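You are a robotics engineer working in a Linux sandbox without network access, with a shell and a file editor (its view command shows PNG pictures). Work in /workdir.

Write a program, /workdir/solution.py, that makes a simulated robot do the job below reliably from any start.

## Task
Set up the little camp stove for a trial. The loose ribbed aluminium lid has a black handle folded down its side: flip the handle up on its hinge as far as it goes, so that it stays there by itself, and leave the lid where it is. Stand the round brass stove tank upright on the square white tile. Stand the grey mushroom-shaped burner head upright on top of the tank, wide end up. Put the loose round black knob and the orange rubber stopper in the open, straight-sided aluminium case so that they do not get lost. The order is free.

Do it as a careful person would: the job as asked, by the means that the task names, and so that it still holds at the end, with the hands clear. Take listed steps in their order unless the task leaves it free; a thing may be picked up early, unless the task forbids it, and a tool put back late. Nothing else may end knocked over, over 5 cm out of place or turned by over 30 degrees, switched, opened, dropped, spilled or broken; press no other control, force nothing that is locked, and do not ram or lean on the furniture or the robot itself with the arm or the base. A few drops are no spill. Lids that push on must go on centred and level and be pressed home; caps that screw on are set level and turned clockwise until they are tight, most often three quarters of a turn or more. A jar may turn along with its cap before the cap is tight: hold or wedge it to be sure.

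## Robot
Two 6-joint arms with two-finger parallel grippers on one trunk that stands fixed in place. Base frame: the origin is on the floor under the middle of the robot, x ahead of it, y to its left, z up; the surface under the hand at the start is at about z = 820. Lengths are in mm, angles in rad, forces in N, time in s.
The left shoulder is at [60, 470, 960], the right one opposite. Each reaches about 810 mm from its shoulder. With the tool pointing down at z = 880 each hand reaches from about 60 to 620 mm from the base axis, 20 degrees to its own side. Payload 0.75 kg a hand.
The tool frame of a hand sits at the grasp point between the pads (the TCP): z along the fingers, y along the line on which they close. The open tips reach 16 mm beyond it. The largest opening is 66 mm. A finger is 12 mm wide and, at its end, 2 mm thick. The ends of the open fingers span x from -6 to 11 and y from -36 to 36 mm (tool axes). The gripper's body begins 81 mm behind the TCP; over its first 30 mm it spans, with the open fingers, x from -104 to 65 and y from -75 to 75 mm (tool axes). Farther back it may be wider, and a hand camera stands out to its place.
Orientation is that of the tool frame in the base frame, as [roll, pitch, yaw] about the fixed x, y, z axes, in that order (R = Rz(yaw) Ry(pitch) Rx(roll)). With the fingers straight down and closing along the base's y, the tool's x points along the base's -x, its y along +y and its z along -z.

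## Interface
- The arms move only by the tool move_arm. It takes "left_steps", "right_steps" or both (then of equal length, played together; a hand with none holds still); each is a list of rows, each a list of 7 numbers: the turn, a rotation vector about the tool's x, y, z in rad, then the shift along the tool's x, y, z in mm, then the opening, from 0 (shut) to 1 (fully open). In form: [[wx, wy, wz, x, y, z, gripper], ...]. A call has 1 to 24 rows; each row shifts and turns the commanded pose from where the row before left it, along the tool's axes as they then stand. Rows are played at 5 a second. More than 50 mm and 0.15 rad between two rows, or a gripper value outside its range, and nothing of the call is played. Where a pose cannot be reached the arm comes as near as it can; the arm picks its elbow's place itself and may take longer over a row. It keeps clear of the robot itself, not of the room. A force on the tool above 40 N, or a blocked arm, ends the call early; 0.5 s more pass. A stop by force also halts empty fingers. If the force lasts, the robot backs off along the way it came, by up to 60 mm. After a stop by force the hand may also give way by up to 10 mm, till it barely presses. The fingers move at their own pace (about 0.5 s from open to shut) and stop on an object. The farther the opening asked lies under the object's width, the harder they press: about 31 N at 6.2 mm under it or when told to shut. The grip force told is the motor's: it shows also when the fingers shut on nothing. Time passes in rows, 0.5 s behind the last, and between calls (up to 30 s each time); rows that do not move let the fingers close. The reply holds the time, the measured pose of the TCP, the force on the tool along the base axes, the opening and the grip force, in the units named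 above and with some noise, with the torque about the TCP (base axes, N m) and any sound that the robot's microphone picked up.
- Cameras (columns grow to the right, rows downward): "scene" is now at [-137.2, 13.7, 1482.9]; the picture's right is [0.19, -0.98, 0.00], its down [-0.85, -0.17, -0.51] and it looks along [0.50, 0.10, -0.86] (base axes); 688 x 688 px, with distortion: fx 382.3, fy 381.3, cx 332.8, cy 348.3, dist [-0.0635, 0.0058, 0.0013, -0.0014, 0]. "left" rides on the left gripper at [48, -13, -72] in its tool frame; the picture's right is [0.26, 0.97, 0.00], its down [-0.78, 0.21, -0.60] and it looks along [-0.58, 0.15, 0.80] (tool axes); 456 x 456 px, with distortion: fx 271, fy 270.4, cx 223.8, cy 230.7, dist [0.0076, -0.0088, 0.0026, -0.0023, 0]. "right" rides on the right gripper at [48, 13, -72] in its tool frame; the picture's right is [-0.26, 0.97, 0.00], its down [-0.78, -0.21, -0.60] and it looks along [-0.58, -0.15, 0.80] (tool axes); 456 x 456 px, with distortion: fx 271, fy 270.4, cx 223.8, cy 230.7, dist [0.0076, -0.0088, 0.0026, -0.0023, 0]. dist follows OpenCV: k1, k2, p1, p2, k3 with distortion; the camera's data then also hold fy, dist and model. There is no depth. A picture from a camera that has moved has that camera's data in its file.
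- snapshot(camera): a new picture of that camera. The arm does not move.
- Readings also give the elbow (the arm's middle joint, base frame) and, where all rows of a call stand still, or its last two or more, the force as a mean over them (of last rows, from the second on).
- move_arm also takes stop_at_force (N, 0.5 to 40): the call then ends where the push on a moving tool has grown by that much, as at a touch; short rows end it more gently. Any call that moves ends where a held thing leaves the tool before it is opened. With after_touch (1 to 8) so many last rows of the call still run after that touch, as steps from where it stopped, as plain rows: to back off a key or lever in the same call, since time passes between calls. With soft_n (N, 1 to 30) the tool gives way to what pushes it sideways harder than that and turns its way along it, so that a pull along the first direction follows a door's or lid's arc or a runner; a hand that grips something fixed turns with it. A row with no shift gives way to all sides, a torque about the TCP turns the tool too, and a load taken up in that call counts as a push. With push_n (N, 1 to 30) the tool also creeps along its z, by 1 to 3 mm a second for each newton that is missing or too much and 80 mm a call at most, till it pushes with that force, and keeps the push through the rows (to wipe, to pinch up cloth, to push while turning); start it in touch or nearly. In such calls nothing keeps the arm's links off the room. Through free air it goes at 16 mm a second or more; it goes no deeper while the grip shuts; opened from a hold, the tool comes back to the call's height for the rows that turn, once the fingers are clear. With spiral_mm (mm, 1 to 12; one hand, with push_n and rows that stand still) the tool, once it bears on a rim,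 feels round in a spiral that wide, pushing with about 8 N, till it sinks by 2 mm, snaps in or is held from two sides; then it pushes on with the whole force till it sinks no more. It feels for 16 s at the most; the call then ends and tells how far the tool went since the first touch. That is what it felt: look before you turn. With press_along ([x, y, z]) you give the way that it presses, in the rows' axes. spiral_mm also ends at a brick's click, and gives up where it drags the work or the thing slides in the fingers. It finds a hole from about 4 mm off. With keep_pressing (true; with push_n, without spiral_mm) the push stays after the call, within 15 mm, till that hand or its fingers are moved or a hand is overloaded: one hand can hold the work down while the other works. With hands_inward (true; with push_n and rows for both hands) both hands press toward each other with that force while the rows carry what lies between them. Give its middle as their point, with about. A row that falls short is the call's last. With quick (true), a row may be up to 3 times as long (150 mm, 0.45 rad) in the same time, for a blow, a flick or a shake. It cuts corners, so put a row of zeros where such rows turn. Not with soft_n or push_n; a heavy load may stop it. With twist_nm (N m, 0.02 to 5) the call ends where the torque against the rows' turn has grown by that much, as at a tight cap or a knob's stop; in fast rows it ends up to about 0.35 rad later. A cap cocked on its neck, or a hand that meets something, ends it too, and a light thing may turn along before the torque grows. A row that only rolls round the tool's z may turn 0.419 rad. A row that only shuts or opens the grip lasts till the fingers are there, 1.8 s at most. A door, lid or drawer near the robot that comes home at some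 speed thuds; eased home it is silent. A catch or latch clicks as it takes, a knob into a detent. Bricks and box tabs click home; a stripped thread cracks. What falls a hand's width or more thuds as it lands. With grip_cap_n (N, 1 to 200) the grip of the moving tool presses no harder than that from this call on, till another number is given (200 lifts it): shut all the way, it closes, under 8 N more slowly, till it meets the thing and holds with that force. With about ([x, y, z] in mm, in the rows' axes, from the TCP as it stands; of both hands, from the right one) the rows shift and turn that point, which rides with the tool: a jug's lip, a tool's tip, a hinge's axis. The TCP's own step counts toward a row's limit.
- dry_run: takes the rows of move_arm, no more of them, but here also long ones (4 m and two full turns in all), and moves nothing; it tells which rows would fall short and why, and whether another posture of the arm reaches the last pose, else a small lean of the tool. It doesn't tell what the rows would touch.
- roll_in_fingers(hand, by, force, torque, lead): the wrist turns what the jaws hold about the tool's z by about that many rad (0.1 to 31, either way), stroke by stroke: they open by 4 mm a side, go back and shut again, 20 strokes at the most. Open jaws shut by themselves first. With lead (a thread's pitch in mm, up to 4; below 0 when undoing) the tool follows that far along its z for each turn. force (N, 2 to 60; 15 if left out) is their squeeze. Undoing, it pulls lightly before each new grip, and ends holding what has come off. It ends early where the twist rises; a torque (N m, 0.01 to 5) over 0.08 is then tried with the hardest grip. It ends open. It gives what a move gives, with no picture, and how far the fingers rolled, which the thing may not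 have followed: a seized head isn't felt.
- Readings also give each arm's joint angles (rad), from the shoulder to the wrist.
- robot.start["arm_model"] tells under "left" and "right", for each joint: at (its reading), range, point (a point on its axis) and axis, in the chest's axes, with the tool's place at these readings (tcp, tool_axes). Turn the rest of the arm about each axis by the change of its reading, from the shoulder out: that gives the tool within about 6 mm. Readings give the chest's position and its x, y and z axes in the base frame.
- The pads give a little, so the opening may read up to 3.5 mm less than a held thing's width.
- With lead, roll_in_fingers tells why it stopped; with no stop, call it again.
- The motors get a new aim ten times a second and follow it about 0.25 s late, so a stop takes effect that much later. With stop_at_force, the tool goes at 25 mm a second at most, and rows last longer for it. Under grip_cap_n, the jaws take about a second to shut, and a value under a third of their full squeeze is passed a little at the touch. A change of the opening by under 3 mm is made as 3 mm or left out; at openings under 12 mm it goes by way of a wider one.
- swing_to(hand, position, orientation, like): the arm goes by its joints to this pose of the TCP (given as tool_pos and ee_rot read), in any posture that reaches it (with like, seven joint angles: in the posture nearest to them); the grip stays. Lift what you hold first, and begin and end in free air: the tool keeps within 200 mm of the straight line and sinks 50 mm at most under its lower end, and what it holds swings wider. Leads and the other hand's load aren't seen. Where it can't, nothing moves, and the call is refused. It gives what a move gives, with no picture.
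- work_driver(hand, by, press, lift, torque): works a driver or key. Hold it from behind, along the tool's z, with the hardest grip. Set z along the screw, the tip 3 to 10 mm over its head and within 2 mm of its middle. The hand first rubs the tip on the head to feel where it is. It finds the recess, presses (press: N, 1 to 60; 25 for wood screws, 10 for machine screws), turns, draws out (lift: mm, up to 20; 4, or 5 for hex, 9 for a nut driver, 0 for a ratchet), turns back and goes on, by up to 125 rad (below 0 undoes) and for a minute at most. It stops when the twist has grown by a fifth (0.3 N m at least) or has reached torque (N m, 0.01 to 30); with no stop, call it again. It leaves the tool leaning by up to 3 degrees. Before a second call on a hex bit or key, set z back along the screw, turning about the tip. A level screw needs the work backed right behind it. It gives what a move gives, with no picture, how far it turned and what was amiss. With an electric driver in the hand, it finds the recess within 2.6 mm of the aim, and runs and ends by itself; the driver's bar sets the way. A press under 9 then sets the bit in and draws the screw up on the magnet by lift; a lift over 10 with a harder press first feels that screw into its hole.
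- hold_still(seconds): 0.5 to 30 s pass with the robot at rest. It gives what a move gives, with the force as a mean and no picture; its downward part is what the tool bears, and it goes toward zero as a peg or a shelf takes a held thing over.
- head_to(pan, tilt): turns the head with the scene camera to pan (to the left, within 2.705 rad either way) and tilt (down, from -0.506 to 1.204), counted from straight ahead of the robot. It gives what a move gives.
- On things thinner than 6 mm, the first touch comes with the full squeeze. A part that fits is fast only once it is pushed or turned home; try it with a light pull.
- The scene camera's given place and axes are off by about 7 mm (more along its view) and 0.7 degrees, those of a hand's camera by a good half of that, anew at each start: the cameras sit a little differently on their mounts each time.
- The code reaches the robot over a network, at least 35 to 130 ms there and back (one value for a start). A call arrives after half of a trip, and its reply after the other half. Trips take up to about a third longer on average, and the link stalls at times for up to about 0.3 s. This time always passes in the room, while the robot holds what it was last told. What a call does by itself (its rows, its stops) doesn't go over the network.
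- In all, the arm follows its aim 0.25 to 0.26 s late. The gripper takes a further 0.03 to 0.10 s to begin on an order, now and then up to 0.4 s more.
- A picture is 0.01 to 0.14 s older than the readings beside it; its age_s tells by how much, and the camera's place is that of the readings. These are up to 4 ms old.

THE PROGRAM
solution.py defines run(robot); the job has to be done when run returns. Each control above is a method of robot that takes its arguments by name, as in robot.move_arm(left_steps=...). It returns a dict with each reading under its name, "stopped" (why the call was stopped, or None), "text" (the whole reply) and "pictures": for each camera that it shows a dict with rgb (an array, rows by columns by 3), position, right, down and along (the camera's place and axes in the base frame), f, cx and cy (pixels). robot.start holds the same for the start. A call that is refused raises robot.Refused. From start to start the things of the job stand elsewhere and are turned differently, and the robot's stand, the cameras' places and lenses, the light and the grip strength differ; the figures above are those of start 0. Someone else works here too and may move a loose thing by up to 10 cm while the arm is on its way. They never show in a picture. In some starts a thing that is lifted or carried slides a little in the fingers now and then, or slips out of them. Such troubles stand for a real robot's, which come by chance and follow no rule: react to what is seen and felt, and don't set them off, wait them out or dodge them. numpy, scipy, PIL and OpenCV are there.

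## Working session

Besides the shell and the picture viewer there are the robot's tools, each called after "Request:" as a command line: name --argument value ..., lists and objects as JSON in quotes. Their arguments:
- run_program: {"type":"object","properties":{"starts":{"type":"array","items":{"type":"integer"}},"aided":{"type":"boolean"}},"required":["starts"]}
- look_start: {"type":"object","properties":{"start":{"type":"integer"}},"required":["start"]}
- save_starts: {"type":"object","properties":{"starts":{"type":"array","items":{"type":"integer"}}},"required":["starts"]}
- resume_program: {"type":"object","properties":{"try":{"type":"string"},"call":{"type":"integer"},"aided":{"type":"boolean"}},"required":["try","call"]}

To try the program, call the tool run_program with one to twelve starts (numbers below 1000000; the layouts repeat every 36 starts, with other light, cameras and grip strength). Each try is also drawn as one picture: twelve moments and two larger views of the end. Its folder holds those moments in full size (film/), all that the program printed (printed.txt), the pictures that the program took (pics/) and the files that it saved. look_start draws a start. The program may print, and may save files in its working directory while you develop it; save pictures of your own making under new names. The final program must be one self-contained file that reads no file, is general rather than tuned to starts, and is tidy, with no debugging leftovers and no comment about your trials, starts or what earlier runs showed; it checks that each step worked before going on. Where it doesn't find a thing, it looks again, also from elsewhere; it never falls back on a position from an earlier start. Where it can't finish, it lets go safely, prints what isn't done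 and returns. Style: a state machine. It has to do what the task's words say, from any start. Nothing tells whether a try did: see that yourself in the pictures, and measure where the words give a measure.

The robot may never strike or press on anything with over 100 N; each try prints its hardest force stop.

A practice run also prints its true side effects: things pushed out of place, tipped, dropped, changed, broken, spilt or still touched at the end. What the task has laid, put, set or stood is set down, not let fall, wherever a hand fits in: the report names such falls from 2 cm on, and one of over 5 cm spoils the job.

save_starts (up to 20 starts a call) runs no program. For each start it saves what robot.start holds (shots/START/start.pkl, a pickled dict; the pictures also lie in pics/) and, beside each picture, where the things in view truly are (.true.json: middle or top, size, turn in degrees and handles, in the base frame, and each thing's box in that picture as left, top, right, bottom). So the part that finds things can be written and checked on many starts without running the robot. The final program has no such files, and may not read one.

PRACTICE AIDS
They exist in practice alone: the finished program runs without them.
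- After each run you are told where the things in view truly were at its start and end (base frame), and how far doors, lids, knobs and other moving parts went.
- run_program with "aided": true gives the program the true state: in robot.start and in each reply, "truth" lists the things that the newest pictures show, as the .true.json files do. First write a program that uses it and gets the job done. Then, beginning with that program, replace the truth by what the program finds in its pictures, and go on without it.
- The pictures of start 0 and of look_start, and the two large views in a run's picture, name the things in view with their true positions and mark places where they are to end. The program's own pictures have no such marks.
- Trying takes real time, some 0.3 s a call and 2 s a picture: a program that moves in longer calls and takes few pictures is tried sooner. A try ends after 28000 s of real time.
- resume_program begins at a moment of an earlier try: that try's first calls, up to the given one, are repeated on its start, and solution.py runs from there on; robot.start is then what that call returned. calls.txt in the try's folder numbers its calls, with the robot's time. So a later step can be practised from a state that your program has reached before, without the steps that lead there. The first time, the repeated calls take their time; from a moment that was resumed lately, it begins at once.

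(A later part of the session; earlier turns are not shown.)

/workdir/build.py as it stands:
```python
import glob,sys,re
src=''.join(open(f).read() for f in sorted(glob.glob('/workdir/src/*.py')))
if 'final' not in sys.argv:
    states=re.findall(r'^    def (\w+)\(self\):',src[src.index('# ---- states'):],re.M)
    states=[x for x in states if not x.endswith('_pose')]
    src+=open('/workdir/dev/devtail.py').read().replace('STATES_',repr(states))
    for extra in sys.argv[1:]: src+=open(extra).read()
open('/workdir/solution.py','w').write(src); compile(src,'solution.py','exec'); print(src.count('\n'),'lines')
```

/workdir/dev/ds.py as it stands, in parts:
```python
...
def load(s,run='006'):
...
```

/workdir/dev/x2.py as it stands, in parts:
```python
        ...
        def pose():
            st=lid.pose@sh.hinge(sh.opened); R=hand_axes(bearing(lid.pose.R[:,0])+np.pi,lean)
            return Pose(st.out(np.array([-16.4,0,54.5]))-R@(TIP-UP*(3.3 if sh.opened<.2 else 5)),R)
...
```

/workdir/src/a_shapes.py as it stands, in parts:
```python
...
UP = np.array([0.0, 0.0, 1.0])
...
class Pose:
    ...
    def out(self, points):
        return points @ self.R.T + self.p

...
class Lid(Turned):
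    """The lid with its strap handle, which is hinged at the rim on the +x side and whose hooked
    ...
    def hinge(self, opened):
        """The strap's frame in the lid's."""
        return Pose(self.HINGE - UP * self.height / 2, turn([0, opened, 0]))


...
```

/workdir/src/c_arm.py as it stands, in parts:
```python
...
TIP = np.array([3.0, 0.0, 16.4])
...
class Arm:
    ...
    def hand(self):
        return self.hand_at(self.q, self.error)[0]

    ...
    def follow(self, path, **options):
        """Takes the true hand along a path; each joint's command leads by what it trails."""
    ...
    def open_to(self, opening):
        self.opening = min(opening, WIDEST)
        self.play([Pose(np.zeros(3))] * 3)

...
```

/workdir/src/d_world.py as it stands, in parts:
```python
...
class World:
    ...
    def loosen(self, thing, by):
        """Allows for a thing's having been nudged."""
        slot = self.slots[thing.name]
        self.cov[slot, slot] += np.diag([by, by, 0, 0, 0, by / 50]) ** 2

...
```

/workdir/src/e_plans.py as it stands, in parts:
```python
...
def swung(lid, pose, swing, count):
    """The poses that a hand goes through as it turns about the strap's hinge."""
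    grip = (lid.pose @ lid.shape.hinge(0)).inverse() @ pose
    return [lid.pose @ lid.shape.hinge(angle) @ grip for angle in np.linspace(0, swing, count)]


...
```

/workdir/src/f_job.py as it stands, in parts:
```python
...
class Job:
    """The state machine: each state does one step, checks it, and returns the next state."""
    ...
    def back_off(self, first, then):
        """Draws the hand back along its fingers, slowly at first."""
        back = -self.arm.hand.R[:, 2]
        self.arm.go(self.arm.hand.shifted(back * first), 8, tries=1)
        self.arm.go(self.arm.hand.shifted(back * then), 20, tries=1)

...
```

```bash
cd /workdir && cat dev/devtail.py dev/x2.py dev/lib.py dev/u4.py
```

```text
# ================================================================ development only
import pickle as _pickle, time as _time, traceback as _tb
np.set_printoptions(linewidth=200, suppress=True, precision=1)
_NAMES={'small brass stove tank':'tank','stove burner head':'head','rubber stopper':'stopper','stove knob':'knob','ribbed stove case':'case','ribbed stove case cover':'lid','glue drip tile':'tile','stove case handle':'handle'}
_LOG=open('log.txt','w'); _TRUTH={}
def _p(*a): print(*a,file=_LOG,flush=True)
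class _Proxy:
    def __init__(s,r): s._r=r; s.start=r.start; s.Refused=r.Refused; s.log=[]; s.t=0; s.n=0
    def __getattr__(s,name):
        def call(**k):
            rep=getattr(s._r,name)(**k); s.log.append((name,k,rep)); s.t=rep.get('t',s.t); s.n+=1
            for t in rep.get('truth') or []:
                if t['name'] in _NAMES: _TRUTH[_NAMES[t['name']]]=t
            if 'ound' in rep.get('text','') and 'sound' in rep['text'].lower(): _p('   SOUND',[l for l in rep['text'].split('\n') if 'sound' in l.lower()])
            return rep
        return call
def _wrap(cls,name,after):
    f=getattr(cls,name)
    def g(self,*a,**k):
        r=f(self,*a,**k); after(self,r,*a,**k); return r
    g.__name__=name; setattr(cls,name,g)
def _fit(w,r,*a,**k): w._sup=getattr(w,'_sup',[])+[r.support]
_wrap(World,'fit',_fit)
def _looked(w,pic,camera,data=None):
    s=' ; '.join(' '.join(f'{t.name[:2]}{v*100:.0f}' for t,v in x.items()) for x in w._sup[:1]+w._sup[1:][-1:]); w._sup=[]
    a=w.arms.get(camera); x=''
    if a and a.held: x=f' grip {a.held.grip.p} tilt {np.degrees(a.held.tilt):.1f} sup {pic._gs:.2f}'
    _p(f'  #{w.robot.n} look {camera}: {s}{x}',*(['MISSING']+m if (m:=[n for n,t in w.things.items() if t.missing]) else []))
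    im=(255*(pic.rgb/255.)**.7).astype(np.uint8); solids=[t for t in w.things.values() if t.pose]
    for t in solids:
        for u,v in pic.project(pic.outline(t,t.pose,solids,4)[0]): cv2.circle(im,(int(u+.5),int(v+.5)),0,(255,0,0) if t.missing else (0,255,0),-1)
    cv2.imwrite(f'ov{w.robot.n:03d}_{camera}.jpg',im[...,::-1],[1,93])
_wrap(World,'look',_looked)
def _pf(pic,r,*a,**k): pic._gs=max(r[1],getattr(pic,'_gs',0))
_wrap(Picture,'fit',_pf)
def _went(a,r,*x,**k): _p(f'    #{a.robot.n} {a.side[0]} at {a.hand.p} miss {a.reachable(x[0][-1]).p-a.hand.p} ang {np.degrees(norm(turn_of(x[0][-1].R@a.hand.R.T))):.1f} gap {a.gap} F {a.robot.log[-1][2][a.side+"_wrist_force"]}')
_wrap(Arm,'follow',_went)
def _strap(w,r,*a,**k):
    l=w.things['lid']; h=_TRUTH.get('handle',{}); _p(f'    strap {r} open {np.degrees(l.shape.opened):.1f} yaw {np.degrees(bearing(l.pose.R[:,0])):.1f} score {-w._least:.2f} true',h.get('now'),h.get('axis') and round(np.degrees(np.arctan2(-h['axis'][0],h['axis'][1]))%360-360,1),_TRUTH.get('lid',{}).get('centre'))
_min=minimise
def minimise(*a,**k):
    r=_min(*a,**k); World._least=r[0]; return r
_wrap(World,'find_strap',_strap)
def _opened(a,r,o): _p(f'    open {o:.1f} -> {a.gap}')
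_wrap(Arm,'open_to',_opened)
def _state(name):
    f=getattr(Job,name)
    def g(self):
        _p(f'#{self.robot.n} t={self.robot.t} cpu={_time.process_time():.0f} {name.upper()}',self.thing.name if self.thing else '')
        if name=='approach': _p('   plan',round(self.plan.cost,1),self.plan.arm.side,self.plan.goal and self.plan.goal.name,np.degrees(self.plan.angles))
        if name=='release': _p('   settings',self.settings[:3],np.degrees(self.settings[3:]),'thing',(self.arm.hand@self.thing.grip).p,'true',_TRUTH.get(self.thing.name,{}).get('centre'))
        if name=='pinch': _p('   plan',round(self.plan.cost,1),self.plan.arm.side,self.plan.angles,round(self.plan.swing,2))
        if name=='choose':
            _p('   est ',' '.join(f'{n[:2]}{t.pose.p}' for n,t in self.things.items() if t.pose))
            if _TRUTH: _p('   true',' '.join(f'{n[:2]}{np.array(_TRUTH[n]["centre"])}' for n in self.things if n in _TRUTH))
        try: return f(self)
        except Exception as e: _p('   TROUBLE',repr(e)); raise
    g.__name__=name; setattr(Job,name,g)
for _n in STATES_: _state(_n)
def run(robot):
    r=_Proxy(robot); t0=_time.time()
    try: Job(r).run()
    finally:
        _pickle.dump((r.start,r.log),open('log.pkl','wb')); print('calls',r.n,'t',r.t,'real %.0f cpu %.0f'%(_time.time()-t0,_time.process_time()))

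def _exp(self):
    w=self.world; T=self.things; a=self.arm=w.arms['right']; lid=T['lid']; sh=lid.shape
    def tr(tag):
        h=_TRUTH.get('handle',{}); l=_TRUTH.get('lid',{})
        print(tag,'true now',h.get('now'),'axis',h.get('axis'),'piv',h.get('pivot'),'lid',l.get('centre'),l.get('yaw'),l.get('tilt'),'| est open %.1f yaw %.1f'%(np.degrees(sh.opened),np.degrees(bearing(lid.pose.R[:,0]))),lid.pose.p,'score %.2f'%w.strap_score,'gap',a.gap,'F',[r[2]['right_wrist_force'] for r in self.robot.log if 'right_wrist_force' in r[2]][-1])
    pic=w.look('scene'); w.find_strap(pic,np.pi,(0,0)); tr('scene')
    def look(yr=.2,orr=.25):
        pic=self.look(); w.find_strap(pic,yr,(max(sh.opened-orr,0),min(sh.opened+orr,1.65))); return pic
    for lean,to in ((0,.85),(-.1,np.pi/2+.05)):
        def pose():
            st=lid.pose@sh.hinge(sh.opened); R=hand_axes(bearing(lid.pose.R[:,0])+np.pi,lean)
            return Pose(st.out(np.array([-16.4,0,54.5]))-R@(TIP-UP*(3.3 if sh.opened<.2 else 5)),R)
        back=-pose().R[:,2]; a.opening=40
        self.travel(a,pose().shifted(back*70)); look(); tr('high')
        a.go(pose().shifted(back*25),10,1.5); look(); tr('mid')
        a.opening=26
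        a.go(pose().shifted(back*8),10,1); look(); tr('low')
        m=a.go(pose(),6,1,tries=2); self.robot.snapshot(camera='right'); print('miss',m,pose().p-a.hand.p)
        a.open_to(0); self.robot.snapshot(camera='right'); tr('shut')
        grip=(lid.pose@sh.hinge(sh.opened)).inverse()@a.hand
        angs=np.linspace(sh.opened,to,3)
        for a0,a1 in zip(angs,angs[1:]):
            a.follow([lid.pose@sh.hinge(x)@grip for x in np.linspace(a0,a1,9)[1:]]); sh.opened=a1
            self.robot.snapshot(camera='right'); tr('swung'); print('   miss',(lid.pose@sh.hinge(a1)@grip).p-a.hand.p)
        a.open_to(26); self.robot.snapshot(camera='right'); tr('open')
        a.go(a.hand.shifted(-a.hand.R[:,2]*30),10,tries=1); w.loosen(lid,3); look(.3,.5); tr('back')
    a.opening=66
    for roll in(0,1.2):
        st=lid.pose@sh.hinge(sh.opened); R=hand_axes(bearing(lid.pose.R[:,0])+np.pi+roll,0)
        self.travel(a,Pose(st.out(np.array([0,0,30]))+UP*85,R)); look(.3,.5); tr('check')
    self.park(a); pic=w.look('scene'); w.find_strap(pic,.3,(0,1.65)); tr('scene')
Job.choose=_exp
import sys,pickle,json,time,glob,os
ROOT='/workdir/'
exec(''.join(open(f).read() for f in sorted(glob.glob(ROOT+'src/*.py'))))
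np.set_printoptions(linewidth=200,suppress=True,precision=2)
NAMES={'small brass stove tank':'tank','stove burner head':'head','rubber stopper':'stopper','stove knob':'knob','ribbed stove case':'case','ribbed stove case cover':'lid','glue drip tile':'tile'}
class Fake:
    Refused=RuntimeError
    def __init__(s,st): s.start=st
def truth_of(s): return {NAMES[t['name']]:np.array(t['centre']) for c in('scene','left','right') for t in json.load(open(ROOT+f'shots/{s}/pics/000_{c}.true.json'))['things'] if t['name'] in NAMES}
def start_of(s): return pickle.load(open(ROOT+f'shots/{s}/start.pkl','rb'))
from PIL import Image
def dots(img,px,col,k=1):
    for u,v in px: cv2.circle(img,(int(round((u+.5)*k-.5)),int(round((v+.5)*k-.5))),0 if k==1 else 1,col,-1)
def bright(rgb): return (255*(rgb/255.)**.65).astype(np.uint8)
def sheet(ims,cols,out=ROOT+'tmp/a.png'):
    h=max(i.shape[0] for i in ims); w=max(i.shape[1] for i in ims); W=np.zeros((h*((len(ims)+cols-1)//cols),w*cols,3),np.uint8)
    for n,i in enumerate(ims): W[n//cols*h:n//cols*h+i.shape[0],n%cols*w:n%cols*w+i.shape[1]]=i
    Image.fromarray(W).save(out)
from lib import *
def world_of(s):
    st=start_of(s); tr=truth_of(s); w=World(Fake(st))
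    for n,t in w.things.items(): t.pose=t.resting(tr[n][:2],TABLE); t.missing=False
    w.things['lid'].pose=w.things['lid'].resting(tr['lid'][:2],TABLE,np.radians(192.7))
    p=Planner(w); p.front=min(v[0] for v in tr.values()); return w,p
def do(w,p,n):
    th=w.things[n]; g=GOALS[n]; out=' | '+n[:2]
    for leg in range(4):
        pl=p.move(th,w.things[g])
        if not pl: return out+' NONE'
        grip=Pose(*grasp_poses(th,*pl.angles)).inverse()@th.pose
        c,se=p.place(pl,th,grip,th.hold.width); h=Pose(*place_poses(pl,th,grip,se)); th.pose=h@grip
        if pl.goal and g=='case':
            fall=th.pose.p[2]-pl.goal.floor-th.shape.height/2; wall=p.room_in_case(h.out(pl.arm.cloud(th.hold.width+4))[None])[0]; mate=p.room(th.pose.out(th.shape.skin)[None],[th,w.things['case']])[0]
        th.pose=th.settled(pl.goal.floor if pl.goal else TABLE)
        out+=f' {pl.arm.side[0].upper()}{pl.cost:.0f}/{c:.0f} l{pl.angles[1]*100:.0f}'+('' if pl.goal else f' >{np.degrees(th.tilt):.0f}')
        if pl.goal and g=='case': out+=f' ({pl.goal.name[0]} o{norm(se[:2]):.0f} f{fall:.0f} t{np.degrees(norm(se[4:])):.0f} w{wall:.1f}'+(f' m{mate:.0f})' if mate<50 else ')')
        if pl.goal: return out
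    return out+' LOOP'
if __name__=='__main__':
  for s in range(int(sys.argv[1]),int(sys.argv[2])):
    w,p=world_of(s); out=f'{s:2d}'; t0=time.time()
    for n in GOALS: out+=do(w,p,n)
    lid=w.things['lid']; out+=' |'
    while lid.shape.opened<1.5:
        k=p.stroke()
        if not k: out+=' NONE'; break
        out+=f' {k.arm.side[0].upper()}{k.cost:.0f} {k.angles[0]:.0f},{k.angles[1]:.1f}'; lid.shape.opened+=k.swing
    print(out,'%.0fs'%(time.time()-t0),flush=True)
```

```bash
cd /workdir/runs && for s in 0 6 12; do echo "=== $s"; cat 011_start$s/printed.txt | head -20; grep -n -B14 -A8 TROUBLE 011_start$s/log.txt | cut -c1-220 | head -90; done
```

```text
=== 0
approach: something has moved
view_handle: the handle is not seen
calls 293 t 506.8 real 660 cpu 63
7-    #4 r at [ 240.3 -430.2 1058.9] miss [-0.3  0.2  1.1] ang 0.7 gap 65.9 F [10.1, 4.2, 5.2]
8-  #5 look scene: ti100 ta100 li94 ca78 st100 kn97 he87
9-    strap True open 0.0 yaw -167.9 score 0.61 true -0.0 -167.3 [390.0, -100.0, 849.0]
10-#5 t=22.7 cpu=13 CHOOSE 
11-   est  ti[362.8 355.8 823. ] ta[261.4 -41.5 853. ] li[389.1 -91.6 848.3] ca[408.2  86.8 857.5] st[322.6  70.  832.9] kn[ 275.4 -143.8  829. ] he[349.4 217.1 845. ]
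12-   true ti[365. 348. 823.] ta[262. -49. 853.] li[ 390. -100.  849.] ca[410.  80. 857.] st[324.  62. 833.] kn[ 276. -152.  829.] he[351. 210. 845.]
13-#5 t=22.7 cpu=13 APPROACH tank
14-   plan 0.5 left tile [-68.5   8.6]
15-    #6 l at [256.9 -24.5 967.5] miss [-1.6 -1.6  9.3] ang 1.3 gap 65.9 F [-9.0, 20.5, -5.3]
16-    #7 l at [253.8 -27.7 977.3] miss [ 1.4  1.6 -0.5] ang 0.4 gap 65.9 F [2.1, -3.8, -6.9]
17-  #8 look left: ta99 li93 st100 kn98
18-    #9 l at [255.2 -36.3 935.2] miss [ 2.5  2.6 -2.9] ang 0.2 gap 65.9 F [0.2, -1.6, 5.6]
19-    #10 l at [257.7 -33.4 930.9] miss [-0.1 -0.4  1.4] ang 0.3 gap 65.9 F [3.3, -9.3, -3.4]
20-  #11 look left: ta2 li65 st100 kn97 ; ta93
21:   TROUBLE Trouble('something has moved')
22-#11 t=35.8 cpu=17 RECOVER tank
23-    #13 l at [256.8 -28.4 954. ] miss [ 0.6 -1.2  2.2] ang 0.3 gap 65.9 F [1.2, -1.1, -8.7]
24-    #14 l at [254.  -22.5 999.7] miss [ 0.4  0.4 -1.2] ang 0.1 gap 65.9 F [0.3, -1.8, -8.1]
25-#14 t=43.1 cpu=17 SURVEY tank
26-    #15 l at [ 237.5  431.2 1058. ] miss [ 2.5 -1.2  2. ] ang 1.7 gap 65.9 F [8.2, -2.7, 3.5]
27-  #16 look scene: ti100 ta87 li96 ca79 st100 kn100 he90
28-    strap True open 0.0 yaw -167.5 score 0.61 true -0.0 -167.3 [390.0, -100.0, 849.0]
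29-#16 t=48.3 cpu=19 CHOOSE tank
--
318-    strap False open 40.9 yaw -167.2 score 0.14 true 40.3 -167.9 [389.0, -98.0, 849.0]
319-    #234 r at [ 318.1 -109.9  885.9] miss [-1.9 -0.1 -0.7] ang 0.2 gap 24.2 F [1.8, 1.3, 5.5]
320-    #235 r at [ 316.4 -111.   884.3] miss [-0.2  0.9  0.8] ang 0.2 gap 24.2 F [10.2, 10.6, 0.6]
321-    open 0.0 -> 2.7
322-#236 t=379.7 cpu=53 SWING lid
323-    #237 r at [ 278.1 -119.4  847.6] miss [-2.  -0.6 -1.6] ang 0.4 gap 2.7 F [2.1, 0.4, 4.4]
324-    open 24.0 -> 23.8
325-    #239 r at [ 266.7 -123.6  862.9] miss [-0.   0.4  0.1] ang 0.1 gap 23.8 F [5.5, 12.4, -8.6]
326-    #240 r at [ 253.3 -127.9  883.5] miss [-1.   1.1 -0.5] ang 0.2 gap 23.8 F [3.9, 11.9, -8.0]
327-#240 t=388.5 cpu=53 VIEW_HANDLE lid
328-    #242 r at [ 237.5 -429.4 1058. ] miss [ 2.5 -0.6  2. ] ang 1.3 gap 65.5 F [-7.7, 0.8, -8.0]
329-    #244 l at [283.2 -47.6 879. ] miss [-0.7 -2.3  6.1] ang 1.8 gap 65.9 F [-7.9, 19.9, -1.2]
330-  #245 look left: li49
331-    strap False open 90.0 yaw -167.0 score 0.28 true 90.0 -161.4 [397.0, -92.0, 849.0]
332:   TROUBLE Trouble('the handle is not seen')
333-#245 t=401.8 cpu=54 RECOVER lid
334-    #247 l at [280.  -45.  904.3] miss [ 0.4  0.7 -0.6] ang 0.5 gap 65.9 F [5.1, -9.4, -6.3]
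335-    #248 l at [273.4 -38.6 947.9] miss [1.5 0.3 0.6] ang 0.3 gap 65.9 F [1.0, -1.8, -8.2]
336-#248 t=407.0 cpu=54 SURVEY lid
337-    #249 l at [ 238.4  430.1 1063. ] miss [ 1.6 -0.1 -3. ] ang 1.5 gap 65.9 F [4.6, -2.7, -2.5]
338-  #250 look scene: ti100 ta100 li58 ca77 st100 he99
339-    strap True open 87.8 yaw -162.8 score 0.49 true 90.0 -161.4 [397.0, -92.0, 849.0]
340-#250 t=412.4 cpu=57 CHOOSE lid
=== 6
approach: the knob is not seen
calls 255 t 439.7 real 595 cpu 67
69-#53 t=87.4 cpu=17 SURVEY tank
70-    #54 l at [ 239.8  430.5 1059.1] miss [ 0.2 -0.5  0.9] ang 0.9 gap 65.9 F [2.9, -2.7, -6.4]
71-  #55 look scene: ti100 ta98 li97 ca91 st100 kn100 he79
72-    strap True open 0.6 yaw -168.3 score 0.63 true -0.0 -167.3 [440.0, -200.0, 849.0]
73-#55 t=91.5 cpu=19 CHOOSE tank
74-   est  ti[445.2 196.1 823. ] ta[445.3 195.3 859. ] li[ 432.6 -200.9  848.4] ca[443.3  40.  857.4] st[331.3  45.2 832.8] kn[ 310.9 -253.9  829. ] he[347.4 234.4 845. ]
75-   true ti[450. 198. 823.] ta[448. 198. 859.] li[ 440. -200.  849.] ca[447.  42. 857.] st[335.  46. 833.] kn[ 318. -254.  829.] he[349. 236. 845.]
76-#55 t=91.5 cpu=21 APPROACH knob
77-   plan 33.5 right None [40.7  0. ]
78-    #56 r at [ 312.2 -253.1  925.3] miss [1.  1.1 4.1] ang 1.1 gap 56.2 F [-7.7, -9.0, 0.1]
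79-    #57 r at [ 313.2 -251.2  928.2] miss [-0.1 -0.8  1.2] ang 0.1 gap 56.2 F [1.0, 2.2, -5.4]
80-  #58 look right: li82 ca94 kn97
81-    #59 r at [ 315.1 -250.   886. ] miss [-1.  -1.5 -1.6] ang 0.6 gap 56.2 F [0.9, 2.4, 6.3]
82-  #60 look right: li78 kn2 ; li78 MISSING knob
83:   TROUBLE Trouble('the knob is not seen')
84-#60 t=103.2 cpu=23 RECOVER knob
85-    #62 r at [ 315.8 -250.7  909.6] miss [-0.9  0.6  1.1] ang 0.3 gap 56.2 F [0.2, -0.4, -9.4]
86-    #63 r at [ 315.4 -250.9  954.1] miss [ 0.2 -0.2  0.5] ang 0.4 gap 56.2 F [0.7, 1.5, -8.9]
87-#63 t=108.5 cpu=23 SURVEY knob
88-    #64 r at [ 237.1 -430.8 1059.9] miss [2.9 0.8 0.1] ang 0.8 gap 65.9 F [2.4, 1.9, -7.4]
89-  #65 look scene: ti100 ta100 li96 ca90 st100 kn6 he85 ; kn73
90-    strap True open 0.3 yaw -168.6 score 0.63 true -0.0 -167.3 [440.0, -200.0, 849.0]
91-#65 t=111.5 cpu=26 CHOOSE knob
=== 12
approach: the stopper is not seen
calls 211 t 352.8 real 495 cpu 53
117-#86 t=135.4 cpu=24 SURVEY knob
118-    #87 l at [ 240.6  431.6 1061.9] miss [-0.6 -1.6 -1.9] ang 1.5 gap 65.7 F [10.6, -3.3, 5.6]
119-  #88 look scene: ti100 ta100 li95 ca88 st100 kn92 he97
120-    strap True open 0.0 yaw -167.9 score 0.62 true -0.0 -167.3 [390.0, -150.0, 849.0]
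121-#88 t=141.1 cpu=26 CHOOSE knob
122-   est  ti[327.6 334.7 823. ] ta[325.9 333.  859. ] li[ 385.5 -149.2  848.4] ca[435.6   8.3 857.5] st[354.9 162.3 832.8] kn[452.2   6.9 832.9] he[243.3 142.1 845. ]
123-   true ti[334. 335. 823.] ta[331. 333. 859.] li[ 390. -150.  849.] ca[440.   8. 857.] st[360. 162. 833.] kn[456.   7. 833.] he[247. 142. 845.]
124-#88 t=141.1 cpu=28 APPROACH stopper
125-   plan 13.3 left case [-46.2   0. ]
126-    #89 l at [358.  162.5 935.3] miss [-1.1 -2.4  1.8] ang 0.8 gap 44.7 F [-11.4, 12.9, -4.5]
127-  #90 look left: ca84 st97
128-    #91 l at [355.5 161.3 894.1] miss [ 1.6 -1.2 -2. ] ang 0.5 gap 44.7 F [2.8, -2.0, 7.1]
129-    #92 l at [355.9 159.8 891.8] miss [1.2 0.3 0.3] ang 0.2 gap 44.7 F [1.9, -3.1, 7.3]
130-  #93 look left: ca97 st0 ; ca98 MISSING stopper
131:   TROUBLE Trouble('the stopper is not seen')
132-#93 t=152.7 cpu=28 RECOVER stopper
133-    #95 l at [355.4 161.6 914.3] miss [-0.2 -0.3  2.4] ang 0.2 gap 44.7 F [-1.2, -0.1, -10.1]
134-    #96 l at [355.6 161.6 959.3] miss [-0.1  0.   0. ] ang 0.1 gap 44.7 F [-0.7, 0.1, -9.6]
135-#96 t=157.9 cpu=29 SURVEY stopper
136-    #97 l at [ 241.5  430.7 1062.2] miss [-1.5 -0.7 -2.2] ang 1.3 gap 65.7 F [10.7, -3.9, 5.6]
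137-  #98 look scene: ti100 ta100 li97 ca93 st0 kn92 he97 ; st93
138-    strap True open 0.0 yaw -167.7 score 0.62 true -0.0 -167.3 [390.0, -150.0, 849.0]
139-#98 t=161.7 cpu=31 CHOOSE stopper
```

```bash
cd /workdir && cat > dev/x3.py <<'EOF'

def _tr(self,tag):
    a=self.arm; self.robot.snapshot(camera=a.side)
    h=_TRUTH.get('handle',{}); l=_TRUTH.get('lid',{})
    print(f'{tag:8s} now',h.get('now'),'piv',h.get('pivot'),'axis',h.get('axis'),'lid',l.get('centre'),'tilt',l.get('tilt'),'gap',a.gap,'tip',a.hand.out(TIP-UP*5))
def _choose(self):
    self.thing=self.things['lid']
    if self.tries['lid']>=3: return None
    return self.view_handle
Job.choose=_choose
def _swing(self):
    arm,lid=self.arm,self.thing
    path=swung(lid,arm.hand,self.plan.swing,2+int(self.plan.swing/.05))
    self.world.loosen(lid,5)
    last=lid.shape.opened>.3
    if last: _tr(self,'pinched'); print('   est hook',lid.pose.out(lid.shape.hinge(lid.shape.opened).out(lid.shape.HOOK)),'plan',self.plan.angles,self.plan.swing)
    arm.follow(path[1:])
    lid.shape.opened=min(lid.shape.opened+self.plan.swing,Lid.STOP)
    if last: _tr(self,'swung')
    arm.open_to(24)
    if last: _tr(self,'opened')
    self.back_off(20,25)
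    if last: _tr(self,'back'); self.tries['lid']=9; return None
    return self.view_handle
_swing.__name__='swing'; Job.swing=_swing
Job.undone=lambda self:[]
EOF
python3 build.py dev/x3.py; python3 - <<'EOF'
import json
print([t for t in json.load(open('/workdir/shots/0/pics/000_scene.true.json'))['things'] if 'handle' in t['name'] or 'cover' in t['name']])
EOF
```

```text
1669 lines
[{'name': 'stove case handle', 'centre': [338.0, -112.0, 860.0], 'handles': [[334.0, -113.0, 866.0]], 'moves': 'turns', 'axis': [0.22, -0.98, 0.0], 'pivot': [334.0, -113.0, 824.0], 'now': -0.0, 'shut_open': [0.0, 90.0], 'box': [430, 301, 442, 327]}, {'name': 'ribbed stove case cover', 'centre': [390.0, -100.0, 849.0], 'size': [111.0, 111.0, 58.0], 'yaw': -90.0, 'tilt': 0, 'foot_top_z': [820.0, 878.0], 'box': [402, 271, 460, 327]}]
```

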